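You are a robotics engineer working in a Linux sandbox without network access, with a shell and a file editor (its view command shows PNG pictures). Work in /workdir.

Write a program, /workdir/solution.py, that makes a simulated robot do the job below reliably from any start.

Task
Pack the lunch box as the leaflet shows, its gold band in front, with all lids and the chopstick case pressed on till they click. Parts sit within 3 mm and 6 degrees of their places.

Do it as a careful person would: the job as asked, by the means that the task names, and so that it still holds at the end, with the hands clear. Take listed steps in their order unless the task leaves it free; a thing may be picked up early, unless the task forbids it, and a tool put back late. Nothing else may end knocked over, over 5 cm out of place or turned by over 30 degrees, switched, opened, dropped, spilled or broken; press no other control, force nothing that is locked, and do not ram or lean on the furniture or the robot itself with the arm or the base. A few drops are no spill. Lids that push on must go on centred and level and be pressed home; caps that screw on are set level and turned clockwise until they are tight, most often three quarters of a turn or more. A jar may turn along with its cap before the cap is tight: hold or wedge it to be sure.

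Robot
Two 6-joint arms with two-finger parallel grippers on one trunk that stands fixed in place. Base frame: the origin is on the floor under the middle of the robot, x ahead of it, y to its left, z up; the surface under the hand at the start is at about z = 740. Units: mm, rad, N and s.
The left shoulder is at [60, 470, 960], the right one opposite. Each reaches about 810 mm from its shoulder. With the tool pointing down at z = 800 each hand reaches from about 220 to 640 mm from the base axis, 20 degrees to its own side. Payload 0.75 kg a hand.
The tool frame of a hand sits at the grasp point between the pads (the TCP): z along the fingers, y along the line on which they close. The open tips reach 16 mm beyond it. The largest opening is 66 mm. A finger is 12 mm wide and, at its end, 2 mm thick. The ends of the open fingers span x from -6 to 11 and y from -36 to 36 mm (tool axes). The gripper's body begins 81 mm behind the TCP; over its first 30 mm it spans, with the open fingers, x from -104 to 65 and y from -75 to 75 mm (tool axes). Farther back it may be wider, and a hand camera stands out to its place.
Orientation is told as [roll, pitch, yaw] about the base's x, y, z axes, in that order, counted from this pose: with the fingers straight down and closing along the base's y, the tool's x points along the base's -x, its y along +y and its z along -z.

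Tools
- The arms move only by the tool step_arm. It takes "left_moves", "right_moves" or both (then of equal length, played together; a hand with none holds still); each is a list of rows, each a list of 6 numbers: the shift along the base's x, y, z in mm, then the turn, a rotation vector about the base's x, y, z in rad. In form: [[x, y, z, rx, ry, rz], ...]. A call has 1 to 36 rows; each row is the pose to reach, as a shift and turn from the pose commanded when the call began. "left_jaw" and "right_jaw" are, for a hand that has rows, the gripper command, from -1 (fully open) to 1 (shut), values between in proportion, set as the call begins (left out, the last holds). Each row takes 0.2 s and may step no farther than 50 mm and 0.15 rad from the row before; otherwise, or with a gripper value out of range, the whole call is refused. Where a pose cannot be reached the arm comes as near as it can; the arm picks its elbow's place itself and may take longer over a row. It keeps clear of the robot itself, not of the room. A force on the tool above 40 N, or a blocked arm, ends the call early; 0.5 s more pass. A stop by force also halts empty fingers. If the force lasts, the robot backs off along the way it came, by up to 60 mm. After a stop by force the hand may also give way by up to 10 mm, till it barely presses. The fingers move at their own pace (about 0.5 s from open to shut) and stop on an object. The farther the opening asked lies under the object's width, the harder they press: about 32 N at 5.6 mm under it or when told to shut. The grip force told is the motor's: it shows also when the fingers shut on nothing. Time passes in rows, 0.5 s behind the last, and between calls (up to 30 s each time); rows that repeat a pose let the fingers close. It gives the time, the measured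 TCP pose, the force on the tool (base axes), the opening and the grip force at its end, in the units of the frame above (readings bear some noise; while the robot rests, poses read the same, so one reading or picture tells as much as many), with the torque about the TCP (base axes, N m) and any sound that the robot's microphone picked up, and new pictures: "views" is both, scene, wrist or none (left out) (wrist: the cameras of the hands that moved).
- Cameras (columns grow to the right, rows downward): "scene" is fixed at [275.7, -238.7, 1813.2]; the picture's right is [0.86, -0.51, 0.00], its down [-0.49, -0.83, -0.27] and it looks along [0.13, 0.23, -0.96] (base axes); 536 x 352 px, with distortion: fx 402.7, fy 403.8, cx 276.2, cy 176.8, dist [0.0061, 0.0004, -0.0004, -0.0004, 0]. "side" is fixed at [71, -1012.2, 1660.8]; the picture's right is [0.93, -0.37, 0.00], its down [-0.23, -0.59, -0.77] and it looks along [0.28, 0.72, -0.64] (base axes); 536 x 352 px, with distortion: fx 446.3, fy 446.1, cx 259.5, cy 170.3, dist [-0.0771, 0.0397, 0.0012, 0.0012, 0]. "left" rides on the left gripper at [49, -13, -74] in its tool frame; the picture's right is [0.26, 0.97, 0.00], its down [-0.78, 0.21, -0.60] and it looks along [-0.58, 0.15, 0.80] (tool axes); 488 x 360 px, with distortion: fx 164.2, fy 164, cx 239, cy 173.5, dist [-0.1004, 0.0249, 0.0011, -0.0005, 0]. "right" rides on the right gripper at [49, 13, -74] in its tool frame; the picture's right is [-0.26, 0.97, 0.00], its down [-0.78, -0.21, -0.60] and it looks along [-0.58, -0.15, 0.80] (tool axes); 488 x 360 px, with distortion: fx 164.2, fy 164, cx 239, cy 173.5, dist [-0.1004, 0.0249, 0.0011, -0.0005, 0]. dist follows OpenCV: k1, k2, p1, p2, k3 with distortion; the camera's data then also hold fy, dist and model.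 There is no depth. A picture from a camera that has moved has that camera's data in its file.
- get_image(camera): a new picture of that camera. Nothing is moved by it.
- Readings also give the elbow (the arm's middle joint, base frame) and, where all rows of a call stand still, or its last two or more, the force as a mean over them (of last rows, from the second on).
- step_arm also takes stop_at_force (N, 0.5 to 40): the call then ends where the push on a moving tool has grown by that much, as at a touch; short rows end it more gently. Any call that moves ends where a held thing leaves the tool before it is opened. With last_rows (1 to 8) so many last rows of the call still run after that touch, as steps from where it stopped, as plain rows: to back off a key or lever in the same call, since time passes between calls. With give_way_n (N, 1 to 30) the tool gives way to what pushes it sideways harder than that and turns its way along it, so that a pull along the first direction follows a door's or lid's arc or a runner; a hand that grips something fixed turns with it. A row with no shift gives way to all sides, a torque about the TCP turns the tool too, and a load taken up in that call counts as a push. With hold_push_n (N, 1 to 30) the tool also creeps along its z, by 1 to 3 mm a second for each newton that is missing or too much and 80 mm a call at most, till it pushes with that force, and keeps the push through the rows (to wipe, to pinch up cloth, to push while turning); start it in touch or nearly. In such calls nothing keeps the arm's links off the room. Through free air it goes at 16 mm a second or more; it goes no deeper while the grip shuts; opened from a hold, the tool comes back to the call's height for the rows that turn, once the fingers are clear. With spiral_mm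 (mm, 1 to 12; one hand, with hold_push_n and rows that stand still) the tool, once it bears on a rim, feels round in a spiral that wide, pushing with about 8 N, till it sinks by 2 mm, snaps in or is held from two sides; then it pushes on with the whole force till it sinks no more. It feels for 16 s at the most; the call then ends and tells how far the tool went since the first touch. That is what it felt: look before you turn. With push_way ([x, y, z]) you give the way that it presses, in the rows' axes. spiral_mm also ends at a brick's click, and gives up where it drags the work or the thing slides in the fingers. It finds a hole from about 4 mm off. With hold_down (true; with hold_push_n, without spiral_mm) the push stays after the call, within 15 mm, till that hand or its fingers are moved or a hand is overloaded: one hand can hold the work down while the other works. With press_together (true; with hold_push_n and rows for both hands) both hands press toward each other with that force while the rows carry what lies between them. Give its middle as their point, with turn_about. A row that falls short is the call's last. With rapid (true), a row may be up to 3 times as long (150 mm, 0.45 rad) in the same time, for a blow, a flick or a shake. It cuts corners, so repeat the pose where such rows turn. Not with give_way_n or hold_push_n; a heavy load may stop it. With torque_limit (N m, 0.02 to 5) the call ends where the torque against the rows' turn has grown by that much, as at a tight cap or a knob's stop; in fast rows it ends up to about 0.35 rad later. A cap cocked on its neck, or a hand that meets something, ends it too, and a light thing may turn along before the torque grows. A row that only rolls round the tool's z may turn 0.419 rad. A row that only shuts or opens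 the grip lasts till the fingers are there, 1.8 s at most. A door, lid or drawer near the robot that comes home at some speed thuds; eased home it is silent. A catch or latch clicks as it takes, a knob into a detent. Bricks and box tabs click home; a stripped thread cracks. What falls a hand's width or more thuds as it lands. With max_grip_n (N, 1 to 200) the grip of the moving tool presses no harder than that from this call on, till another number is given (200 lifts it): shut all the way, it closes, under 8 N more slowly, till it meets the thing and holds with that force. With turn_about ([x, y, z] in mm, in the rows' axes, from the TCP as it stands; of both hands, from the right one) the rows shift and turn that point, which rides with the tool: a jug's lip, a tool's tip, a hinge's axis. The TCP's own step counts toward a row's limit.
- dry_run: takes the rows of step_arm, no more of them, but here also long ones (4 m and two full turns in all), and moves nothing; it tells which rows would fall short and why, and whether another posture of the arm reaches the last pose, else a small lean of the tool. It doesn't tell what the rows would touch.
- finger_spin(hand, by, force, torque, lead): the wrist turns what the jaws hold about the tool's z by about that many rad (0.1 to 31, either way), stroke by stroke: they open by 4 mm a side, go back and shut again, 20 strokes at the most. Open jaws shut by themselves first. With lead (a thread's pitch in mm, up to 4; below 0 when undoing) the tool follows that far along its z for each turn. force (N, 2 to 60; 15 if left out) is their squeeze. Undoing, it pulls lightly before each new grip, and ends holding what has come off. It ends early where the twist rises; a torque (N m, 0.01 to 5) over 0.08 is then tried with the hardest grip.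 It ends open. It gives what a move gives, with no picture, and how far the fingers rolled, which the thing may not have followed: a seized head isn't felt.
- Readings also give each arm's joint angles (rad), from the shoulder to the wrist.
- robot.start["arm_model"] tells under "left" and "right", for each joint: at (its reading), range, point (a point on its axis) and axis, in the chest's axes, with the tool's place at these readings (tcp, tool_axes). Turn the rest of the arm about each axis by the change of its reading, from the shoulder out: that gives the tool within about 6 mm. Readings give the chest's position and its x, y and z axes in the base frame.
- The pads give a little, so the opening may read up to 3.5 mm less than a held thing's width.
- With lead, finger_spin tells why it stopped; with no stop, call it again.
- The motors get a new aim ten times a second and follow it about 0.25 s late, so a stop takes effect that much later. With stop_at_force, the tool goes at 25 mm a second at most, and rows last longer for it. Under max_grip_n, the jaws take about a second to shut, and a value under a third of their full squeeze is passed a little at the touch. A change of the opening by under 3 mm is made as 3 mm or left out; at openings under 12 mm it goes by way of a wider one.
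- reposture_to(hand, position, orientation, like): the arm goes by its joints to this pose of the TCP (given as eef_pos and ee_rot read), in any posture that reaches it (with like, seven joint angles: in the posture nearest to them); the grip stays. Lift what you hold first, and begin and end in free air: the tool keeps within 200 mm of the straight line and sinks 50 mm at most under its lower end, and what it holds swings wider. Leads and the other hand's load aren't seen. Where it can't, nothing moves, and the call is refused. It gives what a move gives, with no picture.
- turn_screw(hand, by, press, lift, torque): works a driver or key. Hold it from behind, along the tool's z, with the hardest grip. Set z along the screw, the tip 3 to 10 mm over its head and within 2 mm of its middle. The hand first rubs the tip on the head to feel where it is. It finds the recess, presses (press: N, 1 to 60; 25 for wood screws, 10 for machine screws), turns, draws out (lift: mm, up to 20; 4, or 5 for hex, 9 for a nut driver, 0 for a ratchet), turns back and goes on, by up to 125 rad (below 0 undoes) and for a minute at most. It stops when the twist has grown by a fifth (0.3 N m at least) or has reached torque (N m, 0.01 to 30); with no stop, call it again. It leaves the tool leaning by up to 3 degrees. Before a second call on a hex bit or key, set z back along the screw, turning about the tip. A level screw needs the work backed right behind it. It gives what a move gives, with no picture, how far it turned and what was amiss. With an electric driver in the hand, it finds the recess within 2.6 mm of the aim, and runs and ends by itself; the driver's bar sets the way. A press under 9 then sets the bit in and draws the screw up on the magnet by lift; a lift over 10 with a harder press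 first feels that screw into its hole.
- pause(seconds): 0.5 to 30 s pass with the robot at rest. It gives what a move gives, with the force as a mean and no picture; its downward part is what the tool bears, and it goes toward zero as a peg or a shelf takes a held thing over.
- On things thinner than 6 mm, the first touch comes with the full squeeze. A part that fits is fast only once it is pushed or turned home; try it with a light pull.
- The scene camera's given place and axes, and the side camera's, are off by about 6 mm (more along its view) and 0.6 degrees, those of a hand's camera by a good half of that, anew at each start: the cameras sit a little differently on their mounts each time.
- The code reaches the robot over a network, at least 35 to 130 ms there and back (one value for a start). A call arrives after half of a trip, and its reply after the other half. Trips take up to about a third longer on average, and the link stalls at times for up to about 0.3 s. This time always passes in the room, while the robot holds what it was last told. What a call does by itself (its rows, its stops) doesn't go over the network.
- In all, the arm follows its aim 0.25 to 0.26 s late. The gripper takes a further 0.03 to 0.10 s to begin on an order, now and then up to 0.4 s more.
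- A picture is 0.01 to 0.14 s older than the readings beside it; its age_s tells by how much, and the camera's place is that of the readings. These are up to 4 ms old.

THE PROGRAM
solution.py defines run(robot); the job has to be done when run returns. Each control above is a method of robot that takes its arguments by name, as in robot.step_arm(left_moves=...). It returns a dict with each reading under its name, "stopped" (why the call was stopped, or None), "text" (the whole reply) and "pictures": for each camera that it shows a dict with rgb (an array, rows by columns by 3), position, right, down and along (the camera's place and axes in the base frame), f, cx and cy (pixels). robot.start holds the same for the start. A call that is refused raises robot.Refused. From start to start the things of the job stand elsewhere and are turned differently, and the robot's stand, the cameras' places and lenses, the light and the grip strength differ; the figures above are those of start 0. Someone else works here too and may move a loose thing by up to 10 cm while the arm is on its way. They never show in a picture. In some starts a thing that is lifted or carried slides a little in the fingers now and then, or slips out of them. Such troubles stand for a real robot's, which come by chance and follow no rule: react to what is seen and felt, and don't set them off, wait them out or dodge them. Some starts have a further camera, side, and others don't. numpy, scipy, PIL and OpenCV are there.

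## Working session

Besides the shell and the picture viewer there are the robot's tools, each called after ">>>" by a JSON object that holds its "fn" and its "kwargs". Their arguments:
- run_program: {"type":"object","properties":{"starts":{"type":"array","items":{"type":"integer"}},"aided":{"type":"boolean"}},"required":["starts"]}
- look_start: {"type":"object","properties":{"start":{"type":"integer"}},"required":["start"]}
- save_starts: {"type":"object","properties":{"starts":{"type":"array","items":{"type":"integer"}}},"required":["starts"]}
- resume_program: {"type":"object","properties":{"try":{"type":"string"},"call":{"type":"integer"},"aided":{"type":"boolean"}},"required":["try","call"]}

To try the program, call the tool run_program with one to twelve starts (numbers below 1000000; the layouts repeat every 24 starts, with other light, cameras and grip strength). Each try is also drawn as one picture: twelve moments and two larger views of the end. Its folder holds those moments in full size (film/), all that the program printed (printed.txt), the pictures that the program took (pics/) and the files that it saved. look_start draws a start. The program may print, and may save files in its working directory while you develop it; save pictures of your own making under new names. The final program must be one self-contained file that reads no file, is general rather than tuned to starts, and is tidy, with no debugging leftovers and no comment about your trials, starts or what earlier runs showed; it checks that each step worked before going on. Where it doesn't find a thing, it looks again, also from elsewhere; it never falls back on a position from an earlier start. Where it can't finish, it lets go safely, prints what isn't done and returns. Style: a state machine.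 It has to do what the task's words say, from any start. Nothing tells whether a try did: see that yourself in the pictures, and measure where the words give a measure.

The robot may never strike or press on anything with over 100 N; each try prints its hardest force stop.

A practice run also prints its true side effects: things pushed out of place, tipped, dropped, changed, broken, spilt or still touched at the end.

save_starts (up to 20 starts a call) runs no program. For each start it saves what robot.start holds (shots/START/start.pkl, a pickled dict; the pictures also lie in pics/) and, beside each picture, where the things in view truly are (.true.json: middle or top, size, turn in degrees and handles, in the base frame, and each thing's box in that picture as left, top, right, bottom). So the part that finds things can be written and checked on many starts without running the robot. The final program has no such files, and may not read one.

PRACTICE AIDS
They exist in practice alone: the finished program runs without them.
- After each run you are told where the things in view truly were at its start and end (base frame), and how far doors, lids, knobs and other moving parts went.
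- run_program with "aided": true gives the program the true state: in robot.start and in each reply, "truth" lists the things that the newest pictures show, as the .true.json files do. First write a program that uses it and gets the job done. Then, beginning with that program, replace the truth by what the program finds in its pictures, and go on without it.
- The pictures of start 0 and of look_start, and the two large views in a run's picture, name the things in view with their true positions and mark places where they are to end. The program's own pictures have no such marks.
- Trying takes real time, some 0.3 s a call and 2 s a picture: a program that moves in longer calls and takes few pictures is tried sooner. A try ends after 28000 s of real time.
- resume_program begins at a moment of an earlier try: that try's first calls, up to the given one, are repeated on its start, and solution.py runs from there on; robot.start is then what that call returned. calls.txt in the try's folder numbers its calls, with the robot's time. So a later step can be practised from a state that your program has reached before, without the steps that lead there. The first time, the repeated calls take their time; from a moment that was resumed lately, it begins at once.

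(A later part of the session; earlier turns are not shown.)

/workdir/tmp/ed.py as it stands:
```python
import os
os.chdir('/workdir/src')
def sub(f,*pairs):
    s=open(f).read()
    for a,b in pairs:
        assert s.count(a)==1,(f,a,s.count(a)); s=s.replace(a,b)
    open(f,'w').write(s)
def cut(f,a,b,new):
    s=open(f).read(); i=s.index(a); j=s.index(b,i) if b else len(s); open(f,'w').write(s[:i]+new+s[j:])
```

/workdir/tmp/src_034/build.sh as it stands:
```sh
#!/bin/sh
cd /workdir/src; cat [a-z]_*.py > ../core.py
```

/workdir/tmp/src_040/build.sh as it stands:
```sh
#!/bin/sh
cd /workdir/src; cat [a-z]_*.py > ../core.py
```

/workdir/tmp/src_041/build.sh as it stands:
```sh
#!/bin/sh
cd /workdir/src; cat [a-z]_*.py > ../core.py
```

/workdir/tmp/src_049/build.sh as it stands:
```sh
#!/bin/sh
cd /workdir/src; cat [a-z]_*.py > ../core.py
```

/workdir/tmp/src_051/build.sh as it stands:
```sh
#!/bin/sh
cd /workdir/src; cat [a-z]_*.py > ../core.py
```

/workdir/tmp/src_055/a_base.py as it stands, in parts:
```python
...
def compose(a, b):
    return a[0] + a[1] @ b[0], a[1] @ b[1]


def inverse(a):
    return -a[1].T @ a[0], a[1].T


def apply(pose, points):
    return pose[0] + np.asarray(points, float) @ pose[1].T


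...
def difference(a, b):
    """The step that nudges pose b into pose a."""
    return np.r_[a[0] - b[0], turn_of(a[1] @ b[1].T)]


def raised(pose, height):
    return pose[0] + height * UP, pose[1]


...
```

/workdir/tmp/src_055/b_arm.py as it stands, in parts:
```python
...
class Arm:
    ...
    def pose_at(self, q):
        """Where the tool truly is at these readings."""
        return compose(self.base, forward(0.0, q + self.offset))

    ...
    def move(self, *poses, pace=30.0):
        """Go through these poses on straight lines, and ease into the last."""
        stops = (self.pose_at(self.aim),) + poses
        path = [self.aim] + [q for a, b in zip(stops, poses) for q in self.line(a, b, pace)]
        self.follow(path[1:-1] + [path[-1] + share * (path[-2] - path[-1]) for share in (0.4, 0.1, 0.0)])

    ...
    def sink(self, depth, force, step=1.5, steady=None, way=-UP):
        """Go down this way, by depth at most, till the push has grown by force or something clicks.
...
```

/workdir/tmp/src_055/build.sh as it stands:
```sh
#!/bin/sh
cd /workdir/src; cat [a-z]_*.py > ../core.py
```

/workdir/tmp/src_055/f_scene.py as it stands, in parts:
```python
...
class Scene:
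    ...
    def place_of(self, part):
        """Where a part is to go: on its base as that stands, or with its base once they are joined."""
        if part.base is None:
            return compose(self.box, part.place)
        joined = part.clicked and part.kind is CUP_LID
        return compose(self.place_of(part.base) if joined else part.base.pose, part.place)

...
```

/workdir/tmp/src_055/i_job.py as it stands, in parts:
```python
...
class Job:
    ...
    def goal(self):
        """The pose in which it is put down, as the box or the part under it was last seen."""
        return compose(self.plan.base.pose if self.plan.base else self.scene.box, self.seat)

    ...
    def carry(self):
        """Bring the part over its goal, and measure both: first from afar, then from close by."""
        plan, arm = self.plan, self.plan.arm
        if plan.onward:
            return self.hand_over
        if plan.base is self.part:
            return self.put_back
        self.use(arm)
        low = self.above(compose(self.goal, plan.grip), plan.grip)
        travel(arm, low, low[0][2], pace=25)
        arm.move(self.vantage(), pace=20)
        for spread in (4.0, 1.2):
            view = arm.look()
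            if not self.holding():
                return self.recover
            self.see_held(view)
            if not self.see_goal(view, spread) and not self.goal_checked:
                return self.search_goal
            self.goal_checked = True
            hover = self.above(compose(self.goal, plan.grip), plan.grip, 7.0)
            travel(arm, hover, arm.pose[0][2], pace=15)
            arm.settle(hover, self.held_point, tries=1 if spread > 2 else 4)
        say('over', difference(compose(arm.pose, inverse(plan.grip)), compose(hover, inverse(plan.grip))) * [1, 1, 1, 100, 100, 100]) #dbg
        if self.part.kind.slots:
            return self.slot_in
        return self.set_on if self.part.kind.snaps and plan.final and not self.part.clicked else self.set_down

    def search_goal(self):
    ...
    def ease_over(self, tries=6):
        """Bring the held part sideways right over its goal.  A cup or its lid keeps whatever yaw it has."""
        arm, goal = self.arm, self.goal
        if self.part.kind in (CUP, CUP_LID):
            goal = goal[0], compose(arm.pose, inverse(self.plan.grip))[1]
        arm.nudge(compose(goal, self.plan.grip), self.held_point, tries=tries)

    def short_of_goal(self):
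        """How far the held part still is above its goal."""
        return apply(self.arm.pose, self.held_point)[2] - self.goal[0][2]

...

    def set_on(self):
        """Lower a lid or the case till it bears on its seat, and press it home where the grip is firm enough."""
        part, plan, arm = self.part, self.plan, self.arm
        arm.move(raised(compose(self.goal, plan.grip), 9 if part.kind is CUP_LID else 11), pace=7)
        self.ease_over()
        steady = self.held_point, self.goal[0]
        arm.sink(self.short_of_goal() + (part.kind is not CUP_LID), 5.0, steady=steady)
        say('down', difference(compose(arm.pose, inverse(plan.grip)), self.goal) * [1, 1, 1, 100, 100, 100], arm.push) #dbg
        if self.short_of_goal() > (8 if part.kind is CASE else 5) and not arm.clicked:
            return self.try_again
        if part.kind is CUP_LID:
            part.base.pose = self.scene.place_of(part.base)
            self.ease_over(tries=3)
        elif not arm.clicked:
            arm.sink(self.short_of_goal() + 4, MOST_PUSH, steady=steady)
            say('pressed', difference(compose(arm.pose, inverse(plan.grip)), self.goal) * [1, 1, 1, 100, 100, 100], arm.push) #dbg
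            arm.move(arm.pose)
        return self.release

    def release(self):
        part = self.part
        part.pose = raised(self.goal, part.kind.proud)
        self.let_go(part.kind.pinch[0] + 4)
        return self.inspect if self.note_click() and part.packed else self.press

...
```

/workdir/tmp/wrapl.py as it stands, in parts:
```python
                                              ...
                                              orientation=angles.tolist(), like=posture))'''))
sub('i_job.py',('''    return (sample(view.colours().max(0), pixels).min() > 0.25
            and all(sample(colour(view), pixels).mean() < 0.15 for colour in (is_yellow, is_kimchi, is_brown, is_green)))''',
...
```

```bash
cd /workdir/tmp; python - <<'P'
from ed import *
cut('i_job.py','    def set_on(self):','    def release(self):','''    def cap(self):
        """Lower a cup's lid till it hangs round the rim, bearing on nothing, and lead both to their place."""
        part, arm = self.part, self.arm
        arm.move(raised(compose(self.goal, self.plan.grip), 9), pace=7)
        self.ease_over()
        led = apply(arm.pose_at(arm.aim), self.held_point)
        arm.sink(led[2] - self.goal[0][2] - 3.3, 5.0, steady=(self.held_point, self.goal[0]))
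        say('down', difference(compose(arm.pose, inverse(self.plan.grip)), self.goal) * [1, 1, 1, 100, 100, 100], arm.push) #dbg
        if self.short_of_goal() > 5:
            return self.try_again
        part.base.pose = self.scene.place_of(part.base)
        self.ease_over(tries=3)
        return self.release

    def set_on(self):
        """Lower the box's lid or the case till it bears on its seat, and press it home."""
        part, plan, arm = self.part, self.plan, self.arm
        arm.move(raised(compose(self.goal, plan.grip), 11), pace=7)
        self.ease_over()
        steady = self.held_point, self.goal[0]
        arm.sink(self.short_of_goal() + 1, 5.0, steady=steady)
        say('down', difference(compose(arm.pose, inverse(plan.grip)), self.goal) * [1, 1, 1, 100, 100, 100], arm.push) #dbg
        if not arm.clicked:
            if self.short_of_goal() > (8 if part.kind is CASE else 5):
                return self.try_again
            arm.sink(self.short_of_goal() + 4, MOST_PUSH, steady=steady)
            say('pressed', difference(compose(arm.pose, inverse(plan.grip)), self.goal) * [1, 1, 1, 100, 100, 100], arm.push) #dbg
            arm.move(arm.pose)
        return self.release

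''')
sub('i_job.py',('''        return self.set_on if self.part.kind.snaps and plan.final and not self.part.clicked else self.set_down
''','''        if self.part.kind.snaps and plan.final and not self.part.clicked:
            return self.cap if self.part.kind is CUP_LID else self.set_on
        return self.set_down
'''))
P
cd /workdir; grep -n "set_on" src/*.py; sed -n 476,563p src/i_job.py
```

```text
src/i_job.py:563:        return self.set_on if self.part.kind is CASE else self.ease_in
src/i_job.py:600:            return self.cap if self.part.kind is CUP_LID else self.set_on
src/i_job.py:709:    def set_on(self):
    def is_all_but_there(self):
        """Whether the part in work needs no more than a small shift, which is then reckoned from the part itself."""
        part, plan = self.part, self.plan
        square = (part.kind.edible or part.kind is CASE) and swivel(plan.start, plan.goal) < 0.15
        near = distance(plan.start, plan.goal) < 9 and plan.start[1][2, 2] > 0.999
        return near and (square or part.kind is CUP or part.clicked)

    def approach(self):
        """Plan how to take the part, look over it and its neighbours, and measure it from above that grip."""
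        part = self.part
        if part.astray is not None:
            return self.search_fallen
        part.tries += 1
        if part.tries > 12:
            raise Failed(f"the {part.kind.name} does not get to its place")
        if not self.choose_transfer():
            if not self.box_ready or distance(self.scene.box, self.station) < 15:
                raise Failed(f"no hand can bring the {part.kind.name} to its place")
            self.box_ready, self.slides = False, 0
            return self.clear_way
        arm = self.plan.arm
        if not self.scene.is_in_box(part):
            view = self.look_over(arm, part.pose[0], 230.0, back=30.0 + 50.0 * (part.overlooked % 3))
            if not self.see_start(view, 4.0):
                return self.search_part
            if part.kind.round and not self.see_neighbours(view):
                return self.approach
        if part.kind.edible and not part.skins:
            view = self.look_close(arm, part)
            if not self.see_start(view, 2.0):
                return self.search_part
            part.skins = skin_of(part.kind, view, part.pose),
        self.use(arm)
        travel(arm, self.above(compose(self.start, self.plan.grip), room=20.0))
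        seen = self.see_start(arm.look(), 3.0 if part.kind.round else 1.5, least=0.45)
        return self.take if seen else self.search_part

    def search_part(self):
        """Look for the part in work, and first for the box if it was last seen in or on that."""
        part = self.part
        if part.astray is None and part is not self.scene.lid and beyond(part.pose[0], self.scene.box, BOX) < 0:
            self.find_box()
        return self.next_step if part.astray is None and self.find_part(part) else self.search_fallen

    def take(self):
        """Measure the part once more from just above it, grip it and lift it."""
        part, plan, arm = self.part, self.plan, self.arm
        kind, tool = part.kind, compose(self.start, plan.grip)
        solids = self.scene.solids([part, part.base] if part.clicked else [part])
        rise = next(h for h in np.arange(kind.size[2] - kind.pinch[1] + 16, 200, 3)
                    if clearance(apply(raised(tool, h), hand_points(OPEN)), solids) > 3)
        arm.move(raised(tool, rise), pace=20)
        view = arm.look()
        if not self.see_start(view, 1.5, least=0.45):
            return self.search_part
        if kind.edible:
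            part.skins = part.skins[0], skin_of(kind, view, part.pose)
        tool = compose(self.start, plan.grip)
        opening = opening_for(tool, plan.width, solids)
        arm.grip(opening)
        arm.settle(raised(tool, rise), within=1.2)
        if clearance(apply(tool, hand_points(opening)), solids) > 0:
            arm.move(raised(tool, 0.7), pace=8)
        else:
            arm.sink(rise, 10.0, step=3.0)
        if arm.pose[0][2] > tool[0][2] + 8:
            self.let_go(opening)
            return self.search_part if plan.base is part or part.clicked else self.rescue(part.pose)
        arm.nudge(tool, PAD, within=1.0, tries=2)
        self.taken = self.close_on(plan, self.start, kind.squeeze)
        if not self.taken:
            self.let_go(opening)
            return self.search_part
        if plan.base is part:
            return self.shift
        arm.move(raised(tool, 20), pace=7)
        arm.move(self.above(tool, plan.grip), pace=20)
        return self.carry

    def shift(self):
        """Get ready for a small shift.  A food is lifted just clear, and seen for how it has turned in the grip."""
        plan, arm = self.plan, self.arm
        if self.part.kind.edible:
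            grip = plan.grip
            arm.move(raised(arm.pose_at(arm.aim), 6), pace=3)
            self.see_held(arm.look())
            plan.grip = compose(flat_pose(0, 0, 0, yaw_of(compose(plan.grip, inverse(grip)))), grip)
        return self.set_on if self.part.kind is CASE else self.ease_in
```

```bash
cd /workdir; sh src/build.sh; cp tmp/dev_solution.py solution.py; python -c "import core"
```

```text
(no output)
```

>>> {"fn": "run_program", "kwargs": {"starts": [304,305,306,307,308,309,310,311], "aided": true}}

```text
start 304: the program ran to its end; ended at 1834 s after 1156 calls; force stops 0; side effects: none; picture: runs/056_start304/film.png
truly, at the start (base frame, mm): lunch box middle [430.0, -136.0, 767.0], turned -93.0 degrees; long divider middle [530.0, 158.0, 767.0], turned -81.0 degrees; short divider middle [482.0, 151.0, 767.0], turned -81.0 degrees; small croquette middle [267.0, 224.0, 757.0], turned -86.0 degrees; small croquette middle [347.0, 230.0, 757.0], turned -86.0 degrees; chicken bite middle [273.0, 155.0, 760.0], turned -86.0 degrees; chicken bite middle [352.0, 161.0, 760.0], turned -86.0 degrees; rice roll slice middle [277.0, 89.0, 755.0], turned -86.0 degrees; rice roll slice middle [357.0, 94.0, 755.0], turned -86.0 degrees; kimchi cup middle [595.0, -75.0, 754.0], turned 36.0 degrees; kimchi cup middle [278.0, -391.0, 754.0], turned -142.0 degrees; cup lid middle [272.0, -161.0, 745.0], turned -99.0 degrees; cup lid middle [253.0, -266.0, 745.0], turned -109.0 degrees; lunch box lid middle [487.0, -415.0, 757.0], turned -100.0 degrees; chopstick case middle [341.0, -423.0, 749.0], turned -88.0 degrees; steel food tray middle [312.0, 159.0, 745.0], turned -86.0 degrees
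truly, at the end (base frame, mm): lunch box middle [296.0, -94.0, 767.0], turned -91.0 degrees; long divider middle [296.0, -93.0, 767.0], turned -91.0 degrees; short divider middle [296.0, -94.0, 767.0], turned -1.0 degrees; small croquette middle [338.0, -65.0, 757.0], turned -92.0 degrees; small croquette middle [339.0, -13.0, 757.0], turned -91.0 degrees; chicken bite middle [337.0, -178.0, 760.0], turned -88.0 degrees; chicken bite middle [338.0, -124.0, 760.0], turned -92.0 degrees; rice roll slice middle [256.0, -11.0, 755.0], turned -93.0 degrees; rice roll slice middle [254.0, -62.0, 755.0], turned -92.0 degrees; kimchi cup middle [253.0, -173.0, 758.0], turned -83.0 degrees; kimchi cup middle [254.0, -123.0, 758.0], turned -66.0 degrees; cup lid middle [254.0, -123.0, 771.0], turned -10.0 degrees; cup lid middle [253.0, -173.0, 771.0], turned -12.0 degrees; lunch box lid middle [296.0, -94.0, 804.0], turned -91.0 degrees; chopstick case middle [296.0, -94.0, 824.0], turned -91.0 degrees; pizza box lid flap middle [408.0, -580.0, 741.0], turned to 0.0 degrees (shut 90.0, open 0.0)
truly, parts that move: pizza box lid flap turns from 90 (shut) to 0 (open) degrees: 0 at the start, 0 to 0 on the way, 0 at the end

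start 305: the program ran to its end; ended at 1792 s after 1105 calls; force stops 0; side effects: none; picture: runs/056_start305/film.png
truly, at the start (base frame, mm): lunch box middle [524.0, -34.0, 767.0], turned -25.0 degrees; long divider middle [642.0, 242.0, 767.0], turned -104.0 degrees; short divider middle [595.0, 253.0, 767.0], turned -104.0 degrees; small croquette middle [336.0, 312.0, 757.0], turned -81.0 degrees; small croquette middle [415.0, 324.0, 757.0], turned -81.0 degrees; chicken bite middle [347.0, 244.0, 760.0], turned -81.0 degrees; chicken bite middle [426.0, 256.0, 760.0], turned -81.0 degrees; rice roll slice middle [357.0, 178.0, 755.0], turned -81.0 degrees; rice roll slice middle [436.0, 190.0, 755.0], turned -81.0 degrees; kimchi cup middle [342.0, -12.0, 754.0], turned -157.0 degrees; kimchi cup middle [339.0, 65.0, 754.0], turned 178.0 degrees; cup lid middle [333.0, -89.0, 745.0], turned -75.0 degrees; cup lid middle [314.0, -212.0, 745.0], turned -57.0 degrees; lunch box lid middle [541.0, -333.0, 757.0], turned -104.0 degrees; chopstick case middle [380.0, -347.0, 749.0], turned -89.0 degrees; steel food tray middle [386.0, 251.0, 745.0], turned -81.0 degrees
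truly, at the end (base frame, mm): lunch box middle [330.0, 4.0, 767.0], turned -88.0 degrees; long divider middle [330.0, 4.0, 767.0], turned -88.0 degrees; short divider middle [330.0, 4.0, 767.0], turned 2.0 degrees; small croquette middle [371.0, 34.0, 757.0], turned -90.0 degrees; small croquette middle [369.0, 86.0, 757.0], turned -88.0 degrees; chicken bite middle [375.0, -77.0, 760.0], turned -88.0 degrees; chicken bite middle [374.0, -26.0, 760.0], turned -85.0 degrees; rice roll slice middle [285.0, 84.0, 755.0], turned -89.0 degrees; rice roll slice middle [287.0, 33.0, 755.0], turned -89.0 degrees; kimchi cup middle [289.0, -27.0, 758.0], turned -129.0 degrees; kimchi cup middle [290.0, -80.0, 758.0], turned -154.0 degrees; cup lid middle [289.0, -27.0, 771.0], turned 2.0 degrees; cup lid middle [290.0, -80.0, 771.0], turned 18.0 degrees; lunch box lid middle [330.0, 4.0, 804.0], turned -88.0 degrees; chopstick case middle [330.0, 4.0, 824.0], turned -88.0 degrees; steel food tray middle [386.0, 251.0, 745.0], turned -81.0 degrees
truly, parts that move: pizza box left lid wing turns from 90 (shut) to 0 (open) degrees: 0 at the start, 0 to 0 on the way, 0 at the end; pizza box lid flap turns from 90 (shut) to 0 (open) degrees: 0 at the start, 0 to 0 on the way, 0 at the end

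start 306: the program ran to its end; ended at 1492 s after 840 calls; force stops 0; side effects: none; picture: runs/056_start306/film.png
truly, at the start (base frame, mm): lunch box middle [531.0, -136.0, 767.0], turned -93.0 degrees; long divider middle [667.0, 128.0, 767.0], turned -89.0 degrees; short divider middle [619.0, 127.0, 767.0], turned -89.0 degrees; small croquette middle [413.0, 194.0, 757.0], turned -88.0 degrees; small croquette middle [493.0, 196.0, 757.0], turned -88.0 degrees; chicken bite middle [416.0, 125.0, 760.0], turned -88.0 degrees; chicken bite middle [496.0, 127.0, 760.0], turned -88.0 degrees; rice roll slice middle [417.0, 58.0, 755.0], turned -88.0 degrees; rice roll slice middle [497.0, 60.0, 755.0], turned -88.0 degrees; kimchi cup middle [358.0, -94.0, 754.0], turned 179.0 degrees; kimchi cup middle [348.0, -404.0, 754.0], turned 154.0 degrees; cup lid middle [382.0, -191.0, 745.0], turned 109.0 degrees; cup lid middle [349.0, -292.0, 745.0], turned -91.0 degrees; lunch box lid middle [572.0, -400.0, 757.0], turned -82.0 degrees; chopstick case middle [410.0, -411.0, 749.0], turned -95.0 degrees; steel food tray middle [455.0, 127.0, 745.0], turned -88.0 degrees
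truly, at the end (base frame, mm): lunch box middle [378.0, -114.0, 767.0], turned -102.0 degrees; long divider middle [378.0, -114.0, 767.0], turned -102.0 degrees; short divider middle [378.0, -114.0, 767.0], turned -12.0 degrees; small croquette middle [436.0, -44.0, 757.0], turned -103.0 degrees; small croquette middle [426.0, -93.0, 757.0], turned -102.0 degrees; chicken bite middle [413.0, -152.0, 760.0], turned -101.0 degrees; chicken bite middle [403.0, -203.0, 760.0], turned -101.0 degrees; rice roll slice middle [344.0, -76.0, 755.0], turned -102.0 degrees; rice roll slice middle [497.0, 60.0, 755.0], turned -88.0 degrees; kimchi cup middle [512.0, -379.0, 765.0], turned 149.0 degrees; kimchi cup middle [348.0, -404.0, 754.0], turned 154.0 degrees; cup lid middle [530.0, -492.0, 756.0], turned 64.0 degrees; cup lid middle [349.0, -292.0, 745.0], turned -91.0 degrees; lunch box lid middle [572.0, -400.0, 757.0], turned -82.0 degrees; chopstick case middle [410.0, -411.0, 749.0], turned -95.0 degrees; pizza box lid flap middle [508.0, -580.0, 741.0], turned to 0.0 degrees (shut 90.0, open 0.0)
truly, parts that move: pizza box lid flap turns from 90 (shut) to 0 (open) degrees: 0 at the start, 0 to 0 on the way, 0 at the end
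Giving up: no hand can bring the rice roll to its place.
Not done: the rice roll is not packed.
Not done: the kimchi cup is not packed.
Not done: the kimchi cup is not packed.
Not done: the cup lid is not packed.
Not done: the cup lid is not packed.
Not done: the box lid is not packed.
Not done: the chopstick case is not packed.

start 307: the program ran to its end; ended at 2046 s after 1281 calls; force stops 0; side effects: none; picture: runs/056_start307/film.png
truly, at the start (base frame, mm): lunch box middle [561.0, -90.0, 767.0], turned -97.0 degrees; long divider middle [650.0, 206.0, 767.0], turned -91.0 degrees; short divider middle [602.0, 207.0, 767.0], turned -91.0 degrees; small croquette middle [419.0, 282.0, 757.0], turned -95.0 degrees; small croquette middle [498.0, 275.0, 757.0], turned -95.0 degrees; chicken bite middle [413.0, 214.0, 760.0], turned -95.0 degrees; chicken bite middle [493.0, 206.0, 760.0], turned -95.0 degrees; rice roll slice middle [407.0, 147.0, 755.0], turned -95.0 degrees; rice roll slice middle [487.0, 140.0, 755.0], turned -95.0 degrees; kimchi cup middle [399.0, -25.0, 754.0], turned 51.0 degrees; kimchi cup middle [327.0, 19.0, 754.0], turned 75.0 degrees; cup lid middle [371.0, -119.0, 745.0], turned -133.0 degrees; cup lid middle [417.0, -226.0, 745.0], turned -96.0 degrees; lunch box lid middle [556.0, -368.0, 757.0], turned -89.0 degrees; chopstick case middle [418.0, -373.0, 749.0], turned -101.0 degrees; steel food tray middle [453.0, 211.0, 745.0], turned -95.0 degrees
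truly, at the end (base frame, mm): lunch box middle [378.0, -21.0, 767.0], turned -92.0 degrees; long divider middle [377.0, -21.0, 767.0], turned -92.0 degrees; short divider middle [377.0, -21.0, 767.0], turned -3.0 degrees; small croquette middle [419.0, 8.0, 757.0], turned -93.0 degrees; small croquette middle [423.0, 58.0, 757.0], turned -92.0 degrees; chicken bite middle [417.0, -105.0, 760.0], turned -93.0 degrees; chicken bite middle [419.0, -53.0, 760.0], turned -91.0 degrees; rice roll slice middle [337.0, 11.0, 755.0], turned -93.0 degrees; rice roll slice middle [339.0, 62.0, 755.0], turned -93.0 degrees; kimchi cup middle [335.0, -49.0, 758.0], turned 81.0 degrees; kimchi cup middle [332.0, -102.0, 758.0], turned 106.0 degrees; cup lid middle [335.0, -49.0, 771.0], turned -102.0 degrees; cup lid middle [332.0, -102.0, 771.0], turned -20.0 degrees; lunch box lid middle [378.0, -21.0, 804.0], turned -92.0 degrees; chopstick case middle [378.0, -21.0, 824.0], turned -92.0 degrees; steel food tray middle [453.0, 211.0, 745.0], turned -95.0 degrees
truly, parts that move: pizza box left lid wing turns from 90 (shut) to 0 (open) degrees: 0 at the start, 0 to 0 on the way, 0 at the end; pizza box lid flap turns from 90 (shut) to 0 (open) degrees: 0 at the start, 0 to 0 on the way, 0 at the end

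start 308: the program ran to its end; ended at 1890 s after 1145 calls; force stops 0; side effects: none; picture: runs/056_start308/film.png
truly, at the start (base frame, mm): lunch box middle [453.0, -66.0, 767.0], turned -92.0 degrees; long divider middle [524.0, 198.0, 767.0], turned -88.0 degrees; short divider middle [476.0, 197.0, 767.0], turned -88.0 degrees; small croquette middle [299.0, 271.0, 757.0], turned -92.0 degrees; small croquette middle [379.0, 268.0, 757.0], turned -92.0 degrees; chicken bite middle [297.0, 202.0, 760.0], turned -92.0 degrees; chicken bite middle [377.0, 199.0, 760.0], turned -92.0 degrees; rice roll slice middle [295.0, 135.0, 755.0], turned -92.0 degrees; rice roll slice middle [375.0, 132.0, 755.0], turned -92.0 degrees; kimchi cup middle [280.0, 9.0, 754.0], turned 1.0 degrees; kimchi cup middle [311.0, -68.0, 754.0], turned -64.0 degrees; cup lid middle [285.0, -157.0, 745.0], turned -97.0 degrees; cup lid middle [316.0, -226.0, 745.0], turned 4.0 degrees; lunch box lid middle [478.0, -358.0, 757.0], turned -79.0 degrees; chopstick case middle [298.0, -377.0, 749.0], turned -113.0 degrees; steel food tray middle [337.0, 202.0, 745.0], turned -92.0 degrees
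truly, at the end (base frame, mm): lunch box middle [298.0, -36.0, 767.0], turned -89.0 degrees; long divider middle [299.0, -36.0, 767.0], turned -89.0 degrees; short divider middle [298.0, -36.0, 767.0], turned 1.0 degrees; small croquette middle [340.0, -6.0, 757.0], turned -90.0 degrees; small croquette middle [340.0, 46.0, 757.0], turned -90.0 degrees; chicken bite middle [341.0, -118.0, 760.0], turned -89.0 degrees; chicken bite middle [341.0, -66.0, 760.0], turned -89.0 degrees; rice roll slice middle [255.0, 45.0, 755.0], turned -90.0 degrees; rice roll slice middle [255.0, -6.0, 755.0], turned -90.0 degrees; kimchi cup middle [256.0, -118.0, 758.0], turned 78.0 degrees; kimchi cup middle [257.0, -66.0, 758.0], turned -6.0 degrees; cup lid middle [257.0, -66.0, 771.0], turned -8.0 degrees; cup lid middle [256.0, -118.0, 771.0], turned 80.0 degrees; lunch box lid middle [298.0, -36.0, 804.0], turned -89.0 degrees; chopstick case middle [298.0, -36.0, 824.0], turned -89.0 degrees; pizza box lid flap middle [408.0, -530.0, 741.0], turned to 0.0 degrees (shut 90.0, open 0.0)
truly, parts that move: pizza box lid flap turns from 90 (shut) to 0 (open) degrees: 0 at the start, 0 to 0 on the way, 0 at the end

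start 309: the program ran to its end; ended at 1789 s after 1112 calls; force stops 0; side effects: none; picture: runs/056_start309/film.png
truly, at the start (base frame, mm): lunch box middle [449.0, -144.0, 767.0], turned -89.0 degrees; long divider middle [516.0, 163.0, 767.0], turned -89.0 degrees; short divider middle [468.0, 162.0, 767.0], turned -89.0 degrees; small croquette middle [304.0, 217.0, 757.0], turned -97.0 degrees; small croquette middle [383.0, 208.0, 757.0], turned -97.0 degrees; chicken bite middle [296.0, 149.0, 760.0], turned -97.0 degrees; chicken bite middle [375.0, 139.0, 760.0], turned -97.0 degrees; rice roll slice middle [288.0, 82.0, 755.0], turned -97.0 degrees; rice roll slice middle [367.0, 72.0, 755.0], turned -97.0 degrees; kimchi cup middle [303.0, -68.0, 754.0], turned -126.0 degrees; kimchi cup middle [226.0, -110.0, 754.0], turned 29.0 degrees; cup lid middle [306.0, -162.0, 745.0], turned -55.0 degrees; cup lid middle [305.0, -273.0, 745.0], turned -173.0 degrees; lunch box lid middle [473.0, -398.0, 757.0], turned -90.0 degrees; chopstick case middle [313.0, -413.0, 749.0], turned -104.0 degrees; steel food tray middle [336.0, 145.0, 745.0], turned -97.0 degrees
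truly, at the end (base frame, mm): lunch box middle [301.0, -88.0, 767.0], turned -97.0 degrees; long divider middle [302.0, -89.0, 767.0], turned -97.0 degrees; short divider middle [301.0, -88.0, 767.0], turned -7.0 degrees; small croquette middle [346.0, -62.0, 757.0], turned -97.0 degrees; small croquette middle [352.0, -12.0, 757.0], turned -97.0 degrees; chicken bite middle [333.0, -175.0, 760.0], turned -98.0 degrees; chicken bite middle [339.0, -123.0, 760.0], turned -97.0 degrees; rice roll slice middle [269.0, -1.0, 755.0], turned -96.0 degrees; rice roll slice middle [263.0, -53.0, 755.0], turned -98.0 degrees; kimchi cup middle [256.0, -113.0, 758.0], turned -49.0 degrees; kimchi cup middle [249.0, -164.0, 758.0], turned 119.0 degrees; cup lid middle [256.0, -113.0, 771.0], turned 20.0 degrees; cup lid middle [249.0, -164.0, 771.0], turned -81.0 degrees; lunch box lid middle [301.0, -88.0, 804.0], turned -97.0 degrees; chopstick case middle [301.0, -88.0, 824.0], turned -97.0 degrees; pizza box lid flap middle [408.0, -580.0, 741.0], turned to 0.0 degrees (shut 90.0, open 0.0)
truly, parts that move: pizza box lid flap turns from 90 (shut) to 0 (open) degrees: 0 at the start, 0 to 0 on the way, 0 at the end

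start 310: the program ran to its end; ended at 1436 s after 755 calls; force stops 0; side effects: none; picture: runs/056_start310/film.png
truly, at the start (base frame, mm): lunch box middle [562.0, -126.0, 767.0], turned -94.0 degrees; long divider middle [631.0, 140.0, 767.0], turned -80.0 degrees; short divider middle [583.0, 131.0, 767.0], turned -80.0 degrees; small croquette middle [377.0, 221.0, 757.0], turned -83.0 degrees; small croquette middle [456.0, 231.0, 757.0], turned -83.0 degrees; chicken bite middle [385.0, 153.0, 760.0], turned -83.0 degrees; chicken bite middle [465.0, 162.0, 760.0], turned -83.0 degrees; rice roll slice middle [393.0, 86.0, 755.0], turned -83.0 degrees; rice roll slice middle [473.0, 96.0, 755.0], turned -83.0 degrees; kimchi cup middle [352.0, -110.0, 754.0], turned 65.0 degrees; kimchi cup middle [418.0, -31.0, 754.0], turned 118.0 degrees; cup lid middle [423.0, -110.0, 745.0], turned -96.0 degrees; cup lid middle [362.0, -231.0, 745.0], turned -100.0 degrees; lunch box lid middle [571.0, -396.0, 757.0], turned -82.0 degrees; chopstick case middle [379.0, -426.0, 749.0], turned -71.0 degrees; steel food tray middle [425.0, 159.0, 745.0], turned -83.0 degrees
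truly, at the end (base frame, mm): lunch box middle [331.0, -197.0, 767.0], turned -97.0 degrees; long divider middle [332.0, -198.0, 767.0], turned -97.0 degrees; short divider middle [574.0, 137.0, 767.0], turned -79.0 degrees; small croquette middle [376.0, 221.0, 757.0], turned -83.0 degrees; small croquette middle [456.0, 231.0, 757.0], turned -83.0 degrees; chicken bite middle [385.0, 153.0, 760.0], turned -83.0 degrees; chicken bite middle [465.0, 162.0, 760.0], turned -83.0 degrees; rice roll slice middle [393.0, 86.0, 755.0], turned -83.0 degrees; rice roll slice middle [473.0, 96.0, 755.0], turned -83.0 degrees; kimchi cup middle [510.0, -373.0, 765.0], turned 36.0 degrees; kimchi cup middle [521.0, -432.0, 765.0], turned 73.0 degrees; cup lid middle [503.0, -318.0, 756.0], turned -77.0 degrees; cup lid middle [525.0, -487.0, 756.0], turned -174.0 degrees; lunch box lid middle [571.0, -396.0, 757.0], turned -82.0 degrees; chopstick case middle [379.0, -426.0, 749.0], turned -71.0 degrees; steel food tray middle [425.0, 159.0, 745.0], turned -83.0 degrees
truly, parts that move: pizza box lid flap turns from 90 (shut) to 0 (open) degrees: 0 at the start, 0 to 0 on the way, 0 at the end
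Giving up: the short divider does not get to its place.
Not done: the short divider is not packed.
Not done: the croquette is not packed.
Not done: the croquette is not packed.
Not done: the chicken bite is not packed.
Not done: the chicken bite is not packed.
Not done: the rice roll is not packed.
Not done: the rice roll is not packed.
Not done: the kimchi cup is not packed.
Not done: the kimchi cup is not packed.
Not done: the cup lid is not packed.
Not done: the cup lid is not packed.
Not done: the box lid is not packed.
Not done: the chopstick case is not packed.

start 311: the program ran to its end; ended at 2021 s after 1226 calls; force stops 0; side effects: none; picture: runs/056_start311/film.png
truly, at the start (base frame, mm): lunch box middle [595.0, -36.0, 767.0], turned -5.0 degrees; long divider middle [642.0, 230.0, 767.0], turned -76.0 degrees; short divider middle [596.0, 219.0, 767.0], turned -76.0 degrees; small croquette middle [401.0, 295.0, 757.0], turned -96.0 degrees; small croquette middle [481.0, 286.0, 757.0], turned -96.0 degrees; chicken bite middle [394.0, 226.0, 760.0], turned -96.0 degrees; chicken bite middle [474.0, 217.0, 760.0], turned -96.0 degrees; rice roll slice middle [387.0, 159.0, 755.0], turned -96.0 degrees; rice roll slice middle [466.0, 150.0, 755.0], turned -96.0 degrees; kimchi cup middle [410.0, 57.0, 754.0], turned 1.0 degrees; kimchi cup middle [409.0, -15.0, 754.0], turned -69.0 degrees; cup lid middle [400.0, -83.0, 745.0], turned -87.0 degrees; cup lid middle [399.0, -163.0, 745.0], turned -109.0 degrees; lunch box lid middle [597.0, -309.0, 757.0], turned 180.0 degrees; chopstick case middle [415.0, -362.0, 749.0], turned -89.0 degrees; steel food tray middle [434.0, 222.0, 745.0], turned -96.0 degrees
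truly, at the end (base frame, mm): lunch box middle [382.0, -21.0, 767.0], turned -91.0 degrees; long divider middle [383.0, -20.0, 767.0], turned -91.0 degrees; short divider middle [383.0, -20.0, 767.0], turned -1.0 degrees; small croquette middle [425.0, 8.0, 757.0], turned -91.0 degrees; small croquette middle [426.0, 59.0, 757.0], turned -91.0 degrees; chicken bite middle [423.0, -105.0, 760.0], turned -91.0 degrees; chicken bite middle [424.0, -52.0, 760.0], turned -92.0 degrees; rice roll slice middle [341.0, 10.0, 755.0], turned -92.0 degrees; rice roll slice middle [342.0, 61.0, 755.0], turned -91.0 degrees; kimchi cup middle [339.0, -50.0, 758.0], turned 31.0 degrees; kimchi cup middle [337.0, -103.0, 758.0], turned -39.0 degrees; cup lid middle [337.0, -103.0, 771.0], turned -43.0 degrees; cup lid middle [339.0, -50.0, 771.0], turned -64.0 degrees; lunch box lid middle [382.0, -21.0, 804.0], turned -91.0 degrees; chopstick case middle [382.0, -21.0, 824.0], turned -91.0 degrees; pizza box left lid wing middle [413.0, -577.0, 741.0], turned to 0.0 degrees (shut 90.0, open 0.0)
truly, parts that move: pizza box left lid wing turns from 90 (shut) to 0 (open) degrees: 0 at the start, 0 to 0 on the way, 0 at the end; pizza box lid flap turns from 90 (shut) to 0 (open) degrees: 0 at the start, 0 to 0 on the way, 0 at the end
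```

```bash
cd /workdir/runs; grep -v "nudge\|sink\|rock" 056_start306/dbg.txt | tail -62 | cut -c1-190
```

```text
[797 1413s]   skin rice roll [ 0.   0.  -0.1  0.3 -0.7] 0.98
[797 1413s] held [ 0.   0.   0.3  0.  -0.  -0.1] skin 37.4
[797 1413s] box left [ 1.3 -0.3 -0.3 -0.2] 0.95 53 43.2
[801 1418s]   skin rice roll [-0.1 -0.  -0.   0.1 -0.7] 0.99
[801 1418s] held [-0.1 -0.   0.1 -0.  -0.  -0.1] skin 37.4
[801 1418s] box left [-0.6  0.1  0.2 -0.3] 0.9 45 108.4
[803 1423s] over [ 0.   0.7 -0.8  0.9 -0.1  0. ]
[803 1423s] STATE set_down rice roll
[804 1426s] STATE ease_in rice roll
[805 1427s] down [-0.1 -0.3  3.2 -0.   0.7 -0. ] 3.4
[809 1434s] STATE inspect rice roll
[814 1441s] box left [-0.5  0.7 -0.3  0.4] 0.94 66 73.5
[814 1441s] part rice roll left [ 0.1 -0.6  0.1  0. ] 1.0 49
[814 1441s]   skin rice roll [ 0.5  0.3  0.2  0.  -0. ] 0.99
[814 1441s] box left [ 0.1  0.8 -0.1  0.5] 0.93 79 48.9
[814 1441s] part rice roll left [0.6 0.3 0.1 0. ] 1.0 51
[814 1441s] spots rice roll [0.5 0.3] [0.1 0.8]
[814 1441s] PLACED rice roll [0.3 0.5 0. ] 0.2 False None
[814 1441s] STATE next_step rice roll
[814 1441s] STATE approach rice roll
[814 1441s]   short False 166.00507591440353 0.246430434899791
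[814 1441s] plan left 5.4 [ 0.  0. 18.] 10.0 True
[817 1445s] part rice roll left [ 0.1  0.5 -0.1 -0. ] 0.59 30
[817 1445s] STATE search_part rice roll
[820 1448s] cand rice roll 0.44 [404.6  59.3 744. ] [(0.19, 9)]
[820 1448s] cand rice roll 0.43 [500.6   2.3 740. ] [(0.2, 10)]
[820 1448s] cand rice roll 0.39 [518.6  98.3 744. ] [(0.22, 11)]
[820 1448s] cand rice roll 0.37 [464.6  62.3 744. ] [(0.22, 11)]
[823 1454s] cand rice roll 0.48 [413.6 131.3 744. ] [(0.12, 6)]
[823 1454s] cand rice roll 0.4 [497.6 -75.7 740. ] []
[823 1454s] cand rice roll 0.37 [404.6  56.3 744. ] [(0.19, 9), (0.09, 3)]
[823 1454s] cand rice roll 0.35 [464.6  59.3 744. ] [(0.21, 11), (0.24, 12)]
[826 1461s] cand rice roll 0.36 [500.6   2.3 740. ] [(0.18, 9), (0.18, 9), (0.2, 10)]
[826 1461s] cand rice roll 0.35 [506.6 -66.7 740. ] [(0.12, 6), (0.15, 7)]
[829 1467s] cand rice roll 0.66 [724.   92.3 740. ] [(0.45, 20), (0.39, 17)]
[829 1467s] cand rice roll 0.57 [721.  -78.7 740. ] [(0.31, 13), (0.29, 12)]
[829 1467s] cand rice roll 0.53 [352.   38.3 740. ] [(0.24, 12)]
[829 1467s] cand rice roll 0.51 [778.  101.3 740. ] [(0.19, 8), (0.12, 5)]
[829 1467s] cand rice roll 0.46 [727.    8.3 740. ] [(0.33, 14), (0.4, 17)]
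[829 1467s] cand rice roll 0.41 [769.   56.3 740. ] [(0.33, 14)]
[832 1472s] cand rice roll 0.66 [724.   92.3 740. ] [(0.45, 20), (0.39, 17), (0.4, 16)]
[832 1472s] cand rice roll 0.57 [721.  -78.7 740. ] [(0.31, 13), (0.29, 12)]
[832 1472s] cand rice roll 0.51 [778.  101.3 740. ] [(0.19, 8), (0.12, 5), (0.21, 8)]
[832 1472s] cand rice roll 0.5 [322.   44.3 740. ] [(0.24, 12), (0.22, 11)]
[832 1472s] cand rice roll 0.46 [727.    8.3 740. ] [(0.33, 14), (0.4, 17), (0.35, 14)]
[832 1472s] cand rice roll 0.41 [769.   56.3 740. ] [(0.33, 14), (0.49, 19)]
[835 1479s] cand rice roll 0.66 [724.   92.3 740. ] [(0.45, 20), (0.39, 17), (0.4, 16)]
[835 1479s] cand rice roll 0.57 [721.  -78.7 740. ] [(0.31, 13), (0.29, 12)]
[835 1479s] cand rice roll 0.51 [778.  101.3 740. ] [(0.19, 8), (0.12, 5), (0.21, 8)]
[835 1479s] cand rice roll 0.51 [319.   44.3 740. ] [(0.24, 12), (0.2, 10), (0.22, 11)]
[835 1479s] cand rice roll 0.46 [727.    8.3 740. ] [(0.33, 14), (0.4, 17), (0.35, 14)]
[835 1479s] cand rice roll 0.41 [769.   56.3 740. ] [(0.33, 14), (0.49, 19)]
[838 1485s] cand rice roll 0.66 [724.   92.3 740. ] [(0.45, 20), (0.39, 17), (0.4, 16), (0.33, 13)]
[838 1485s] cand rice roll 0.57 [721.  -78.7 740. ] [(0.31, 13), (0.29, 12), (0.37, 14)]
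[838 1485s] cand rice roll 0.51 [778.  101.3 740. ] [(0.19, 8), (0.12, 5), (0.21, 8), (0.1, 4)]
[838 1485s] cand rice roll 0.51 [319.   44.3 740. ] [(0.24, 12), (0.2, 10), (0.22, 11)]
[838 1485s] cand rice roll 0.46 [727.    8.3 740. ] [(0.33, 14), (0.4, 17), (0.35, 14), (0.36, 14)]
[838 1485s] cand rice roll 0.41 [769.   56.3 740. ] [(0.33, 14), (0.49, 19), (0.68, 26)]
[838 1485s] STATE next_step rice roll
[838 1485s] STATE approach rice roll
[838 1485s] FAILED no hand can bring the rice roll to its place
[838 1485s] STATE finish rice roll
```

```bash
cd /workdir/runs; grep -v "nudge\|sink\|rock" 056_start310/dbg.txt | grep -n "" | sed -n '/short divider/,$p' | grep -A75 -m1 "STATE approach short divider" | cut -c1-190
```

```text
171:[351 652s] STATE approach short divider
172:[351 652s]   short False 303.10411592846367 1.2983073990341558
173:[351 652s] plan left 8.7 [40.  0. 35.] 25.0 True
174:[354 656s] part short divider left [-1.  -1.9 -0.   0.6] 1.0 123
175:[357 662s] part short divider left [-1.  -0.1  0.1 -0.1] 0.89 102
176:[357 662s] STATE take short divider
177:[360 665s] part short divider left [-0.7 -0.   0.1  0.1] 0.85 92
178:[364 673s] gripped 2.3 32.6 [-0.6  0.3  0.  -0.2  0.3 -0.3]
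179:[366 677s] STATE carry short divider
180:[370 685s]   fits [(0.89, 31), (0.89, 31)]
181:[370 685s] held [-0.1  0.1  1.1  0.1  0.6 -0.1] (0.89, 31) 2.3
182:[370 685s] box left [ 0.2  2.4 -0.   0.5] 0.04 1 0.0
183:[370 685s] STATE search_goal short divider
184:[374 694s] box right [-16.1   7.7  -0.1  -1.2] 0.05 4 2.0
185:[374 694s] box found [ 335.2 -157.9  740.2] -106.43666058224866 0.94 False
186:[377 698s] box found [ 334.2 -158.4  740.3] -106.52855320467069 0.99 True
187:[377 698s] STATE put_back short divider
188:[398 736s] STATE next_step short divider
189:[398 736s] STATE approach short divider
190:[398 736s] STATE clear_way short divider
191:[398 736s] STATE fetch_box 
192:[403 750s] box right [ 1.1 -0.8  0.  -0.1] 0.88 29 5.6
193:[407 758s] wall 3.6
194:[416 775s] box right [ 3.7 -2.5 -0.  -1.4] 0.94 97 36.0
195:[416 775s] station error [ 3.7 -2.5 -0.8]
196:[416 775s] STATE level_box 
197:[416 775s] STATE next_step 
198:[416 775s] STATE approach short divider
199:[416 775s]   short False 299.74161946668454 1.2694122165894364
200:[416 775s] plan left 9.0 [50.  0. 35.] 25.0 True
201:[420 784s] part short divider left [-0.6  0.9  0.  -0. ] 1.0 126
202:[423 790s] part short divider left [-1.1  0.3 -0.  -0.1] 0.87 97
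203:[423 790s] STATE take short divider
204:[426 792s] part short divider left [-0.9 -0.1  0.1  0.1] 0.88 93
205:[433 807s] gripped 2.3 33.1 [-0.8  1.4  0.3  0.2  0.5  0.7]
206:[435 811s] STATE carry short divider
207:[439 819s]   fits [(0.83, 25), (0.83, 25)]
208:[439 819s] held [-0.1  0.1  0.8  0.1  0.5 -0. ] (0.83, 25) 2.3
209:[439 819s] box left [ 0.   0.3 -0.   1.4] 0.09 2 0.0
210:[439 819s] STATE search_goal short divider
211:[443 828s] box right [-14.8   4.5  -0.1 -15.1] 0.14 12 1.6
212:[443 828s] box found [ 346.8 -154.1  740.4] -108.24458771162591 0.94 False
213:[446 832s] box found [ 346.4 -154.5  740.3] -108.24348622207698 0.97 True
214:[446 832s] STATE put_back short divider
215:[461 860s] STATE next_step short divider
216:[461 860s] STATE approach short divider
217:[461 860s] STATE clear_way short divider
218:[461 860s] STATE fetch_box 
219:[466 874s] box right [-0.4  0.9 -0.   0.2] 0.92 36 2.0
220:[471 884s] wall 3.6
221:[480 901s] box right [ 2.5 -2.   0.1 -1.2] 0.94 95 37.1
222:[480 901s] station error [ 2.5 -2.  -0.7]
223:[480 901s] STATE level_box 
224:[480 901s] STATE next_step 
225:[480 901s] STATE approach short divider
226:[480 901s]   short False 301.1130998145401 1.271803680666795
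227:[480 901s] plan left 8.9 [50.  0. 35.] 25.0 True
228:[484 910s] part short divider left [-1.6  0.4 -0.   0.4] 0.99 128
229:[487 914s] part short divider left [-1.   0.1 -0.1 -0.1] 0.91 100
230:[487 914s] STATE take short divider
231:[490 917s] part short divider left [-0.7 -0.2 -0.  -0.2] 0.89 93
232:[494 925s] gripped 2.3 32.7 [-0.4  0.9  1.5 -0.   0.3  0.4]
233:[496 929s] STATE carry short divider
234:[500 937s]   fits [(0.81, 25), (0.81, 25)]
235:[500 937s] held [ 0.1  0.1  0.7  0.1 -0.1 -0. ] (0.81, 25) 2.3
236:[500 937s] box left [ 0.2  2.3 -0.   0.4] 0.04 1 0.0
237:[500 937s] STATE search_goal short divider
238:[504 946s] box right [-16.5   5.7  -0.1  -8.8] 0.08 6 1.3
239:[504 946s] box found [ 342.9 -156.7  740.4] -107.57301138052563 0.98 False
240:[507 950s] box found [ 342.8 -157.1  740.4] -107.55482668199541 0.97 True
241:[507 950s] STATE put_back short divider
242:[520 977s] STATE next_step short divider
243:[520 977s] STATE approach short divider
244:[520 977s] STATE clear_way short divider
245:[520 977s] STATE fetch_box 
246:[525 990s] box right [-1.4  1.4 -0.   0.1] 0.92 36 1.8
```

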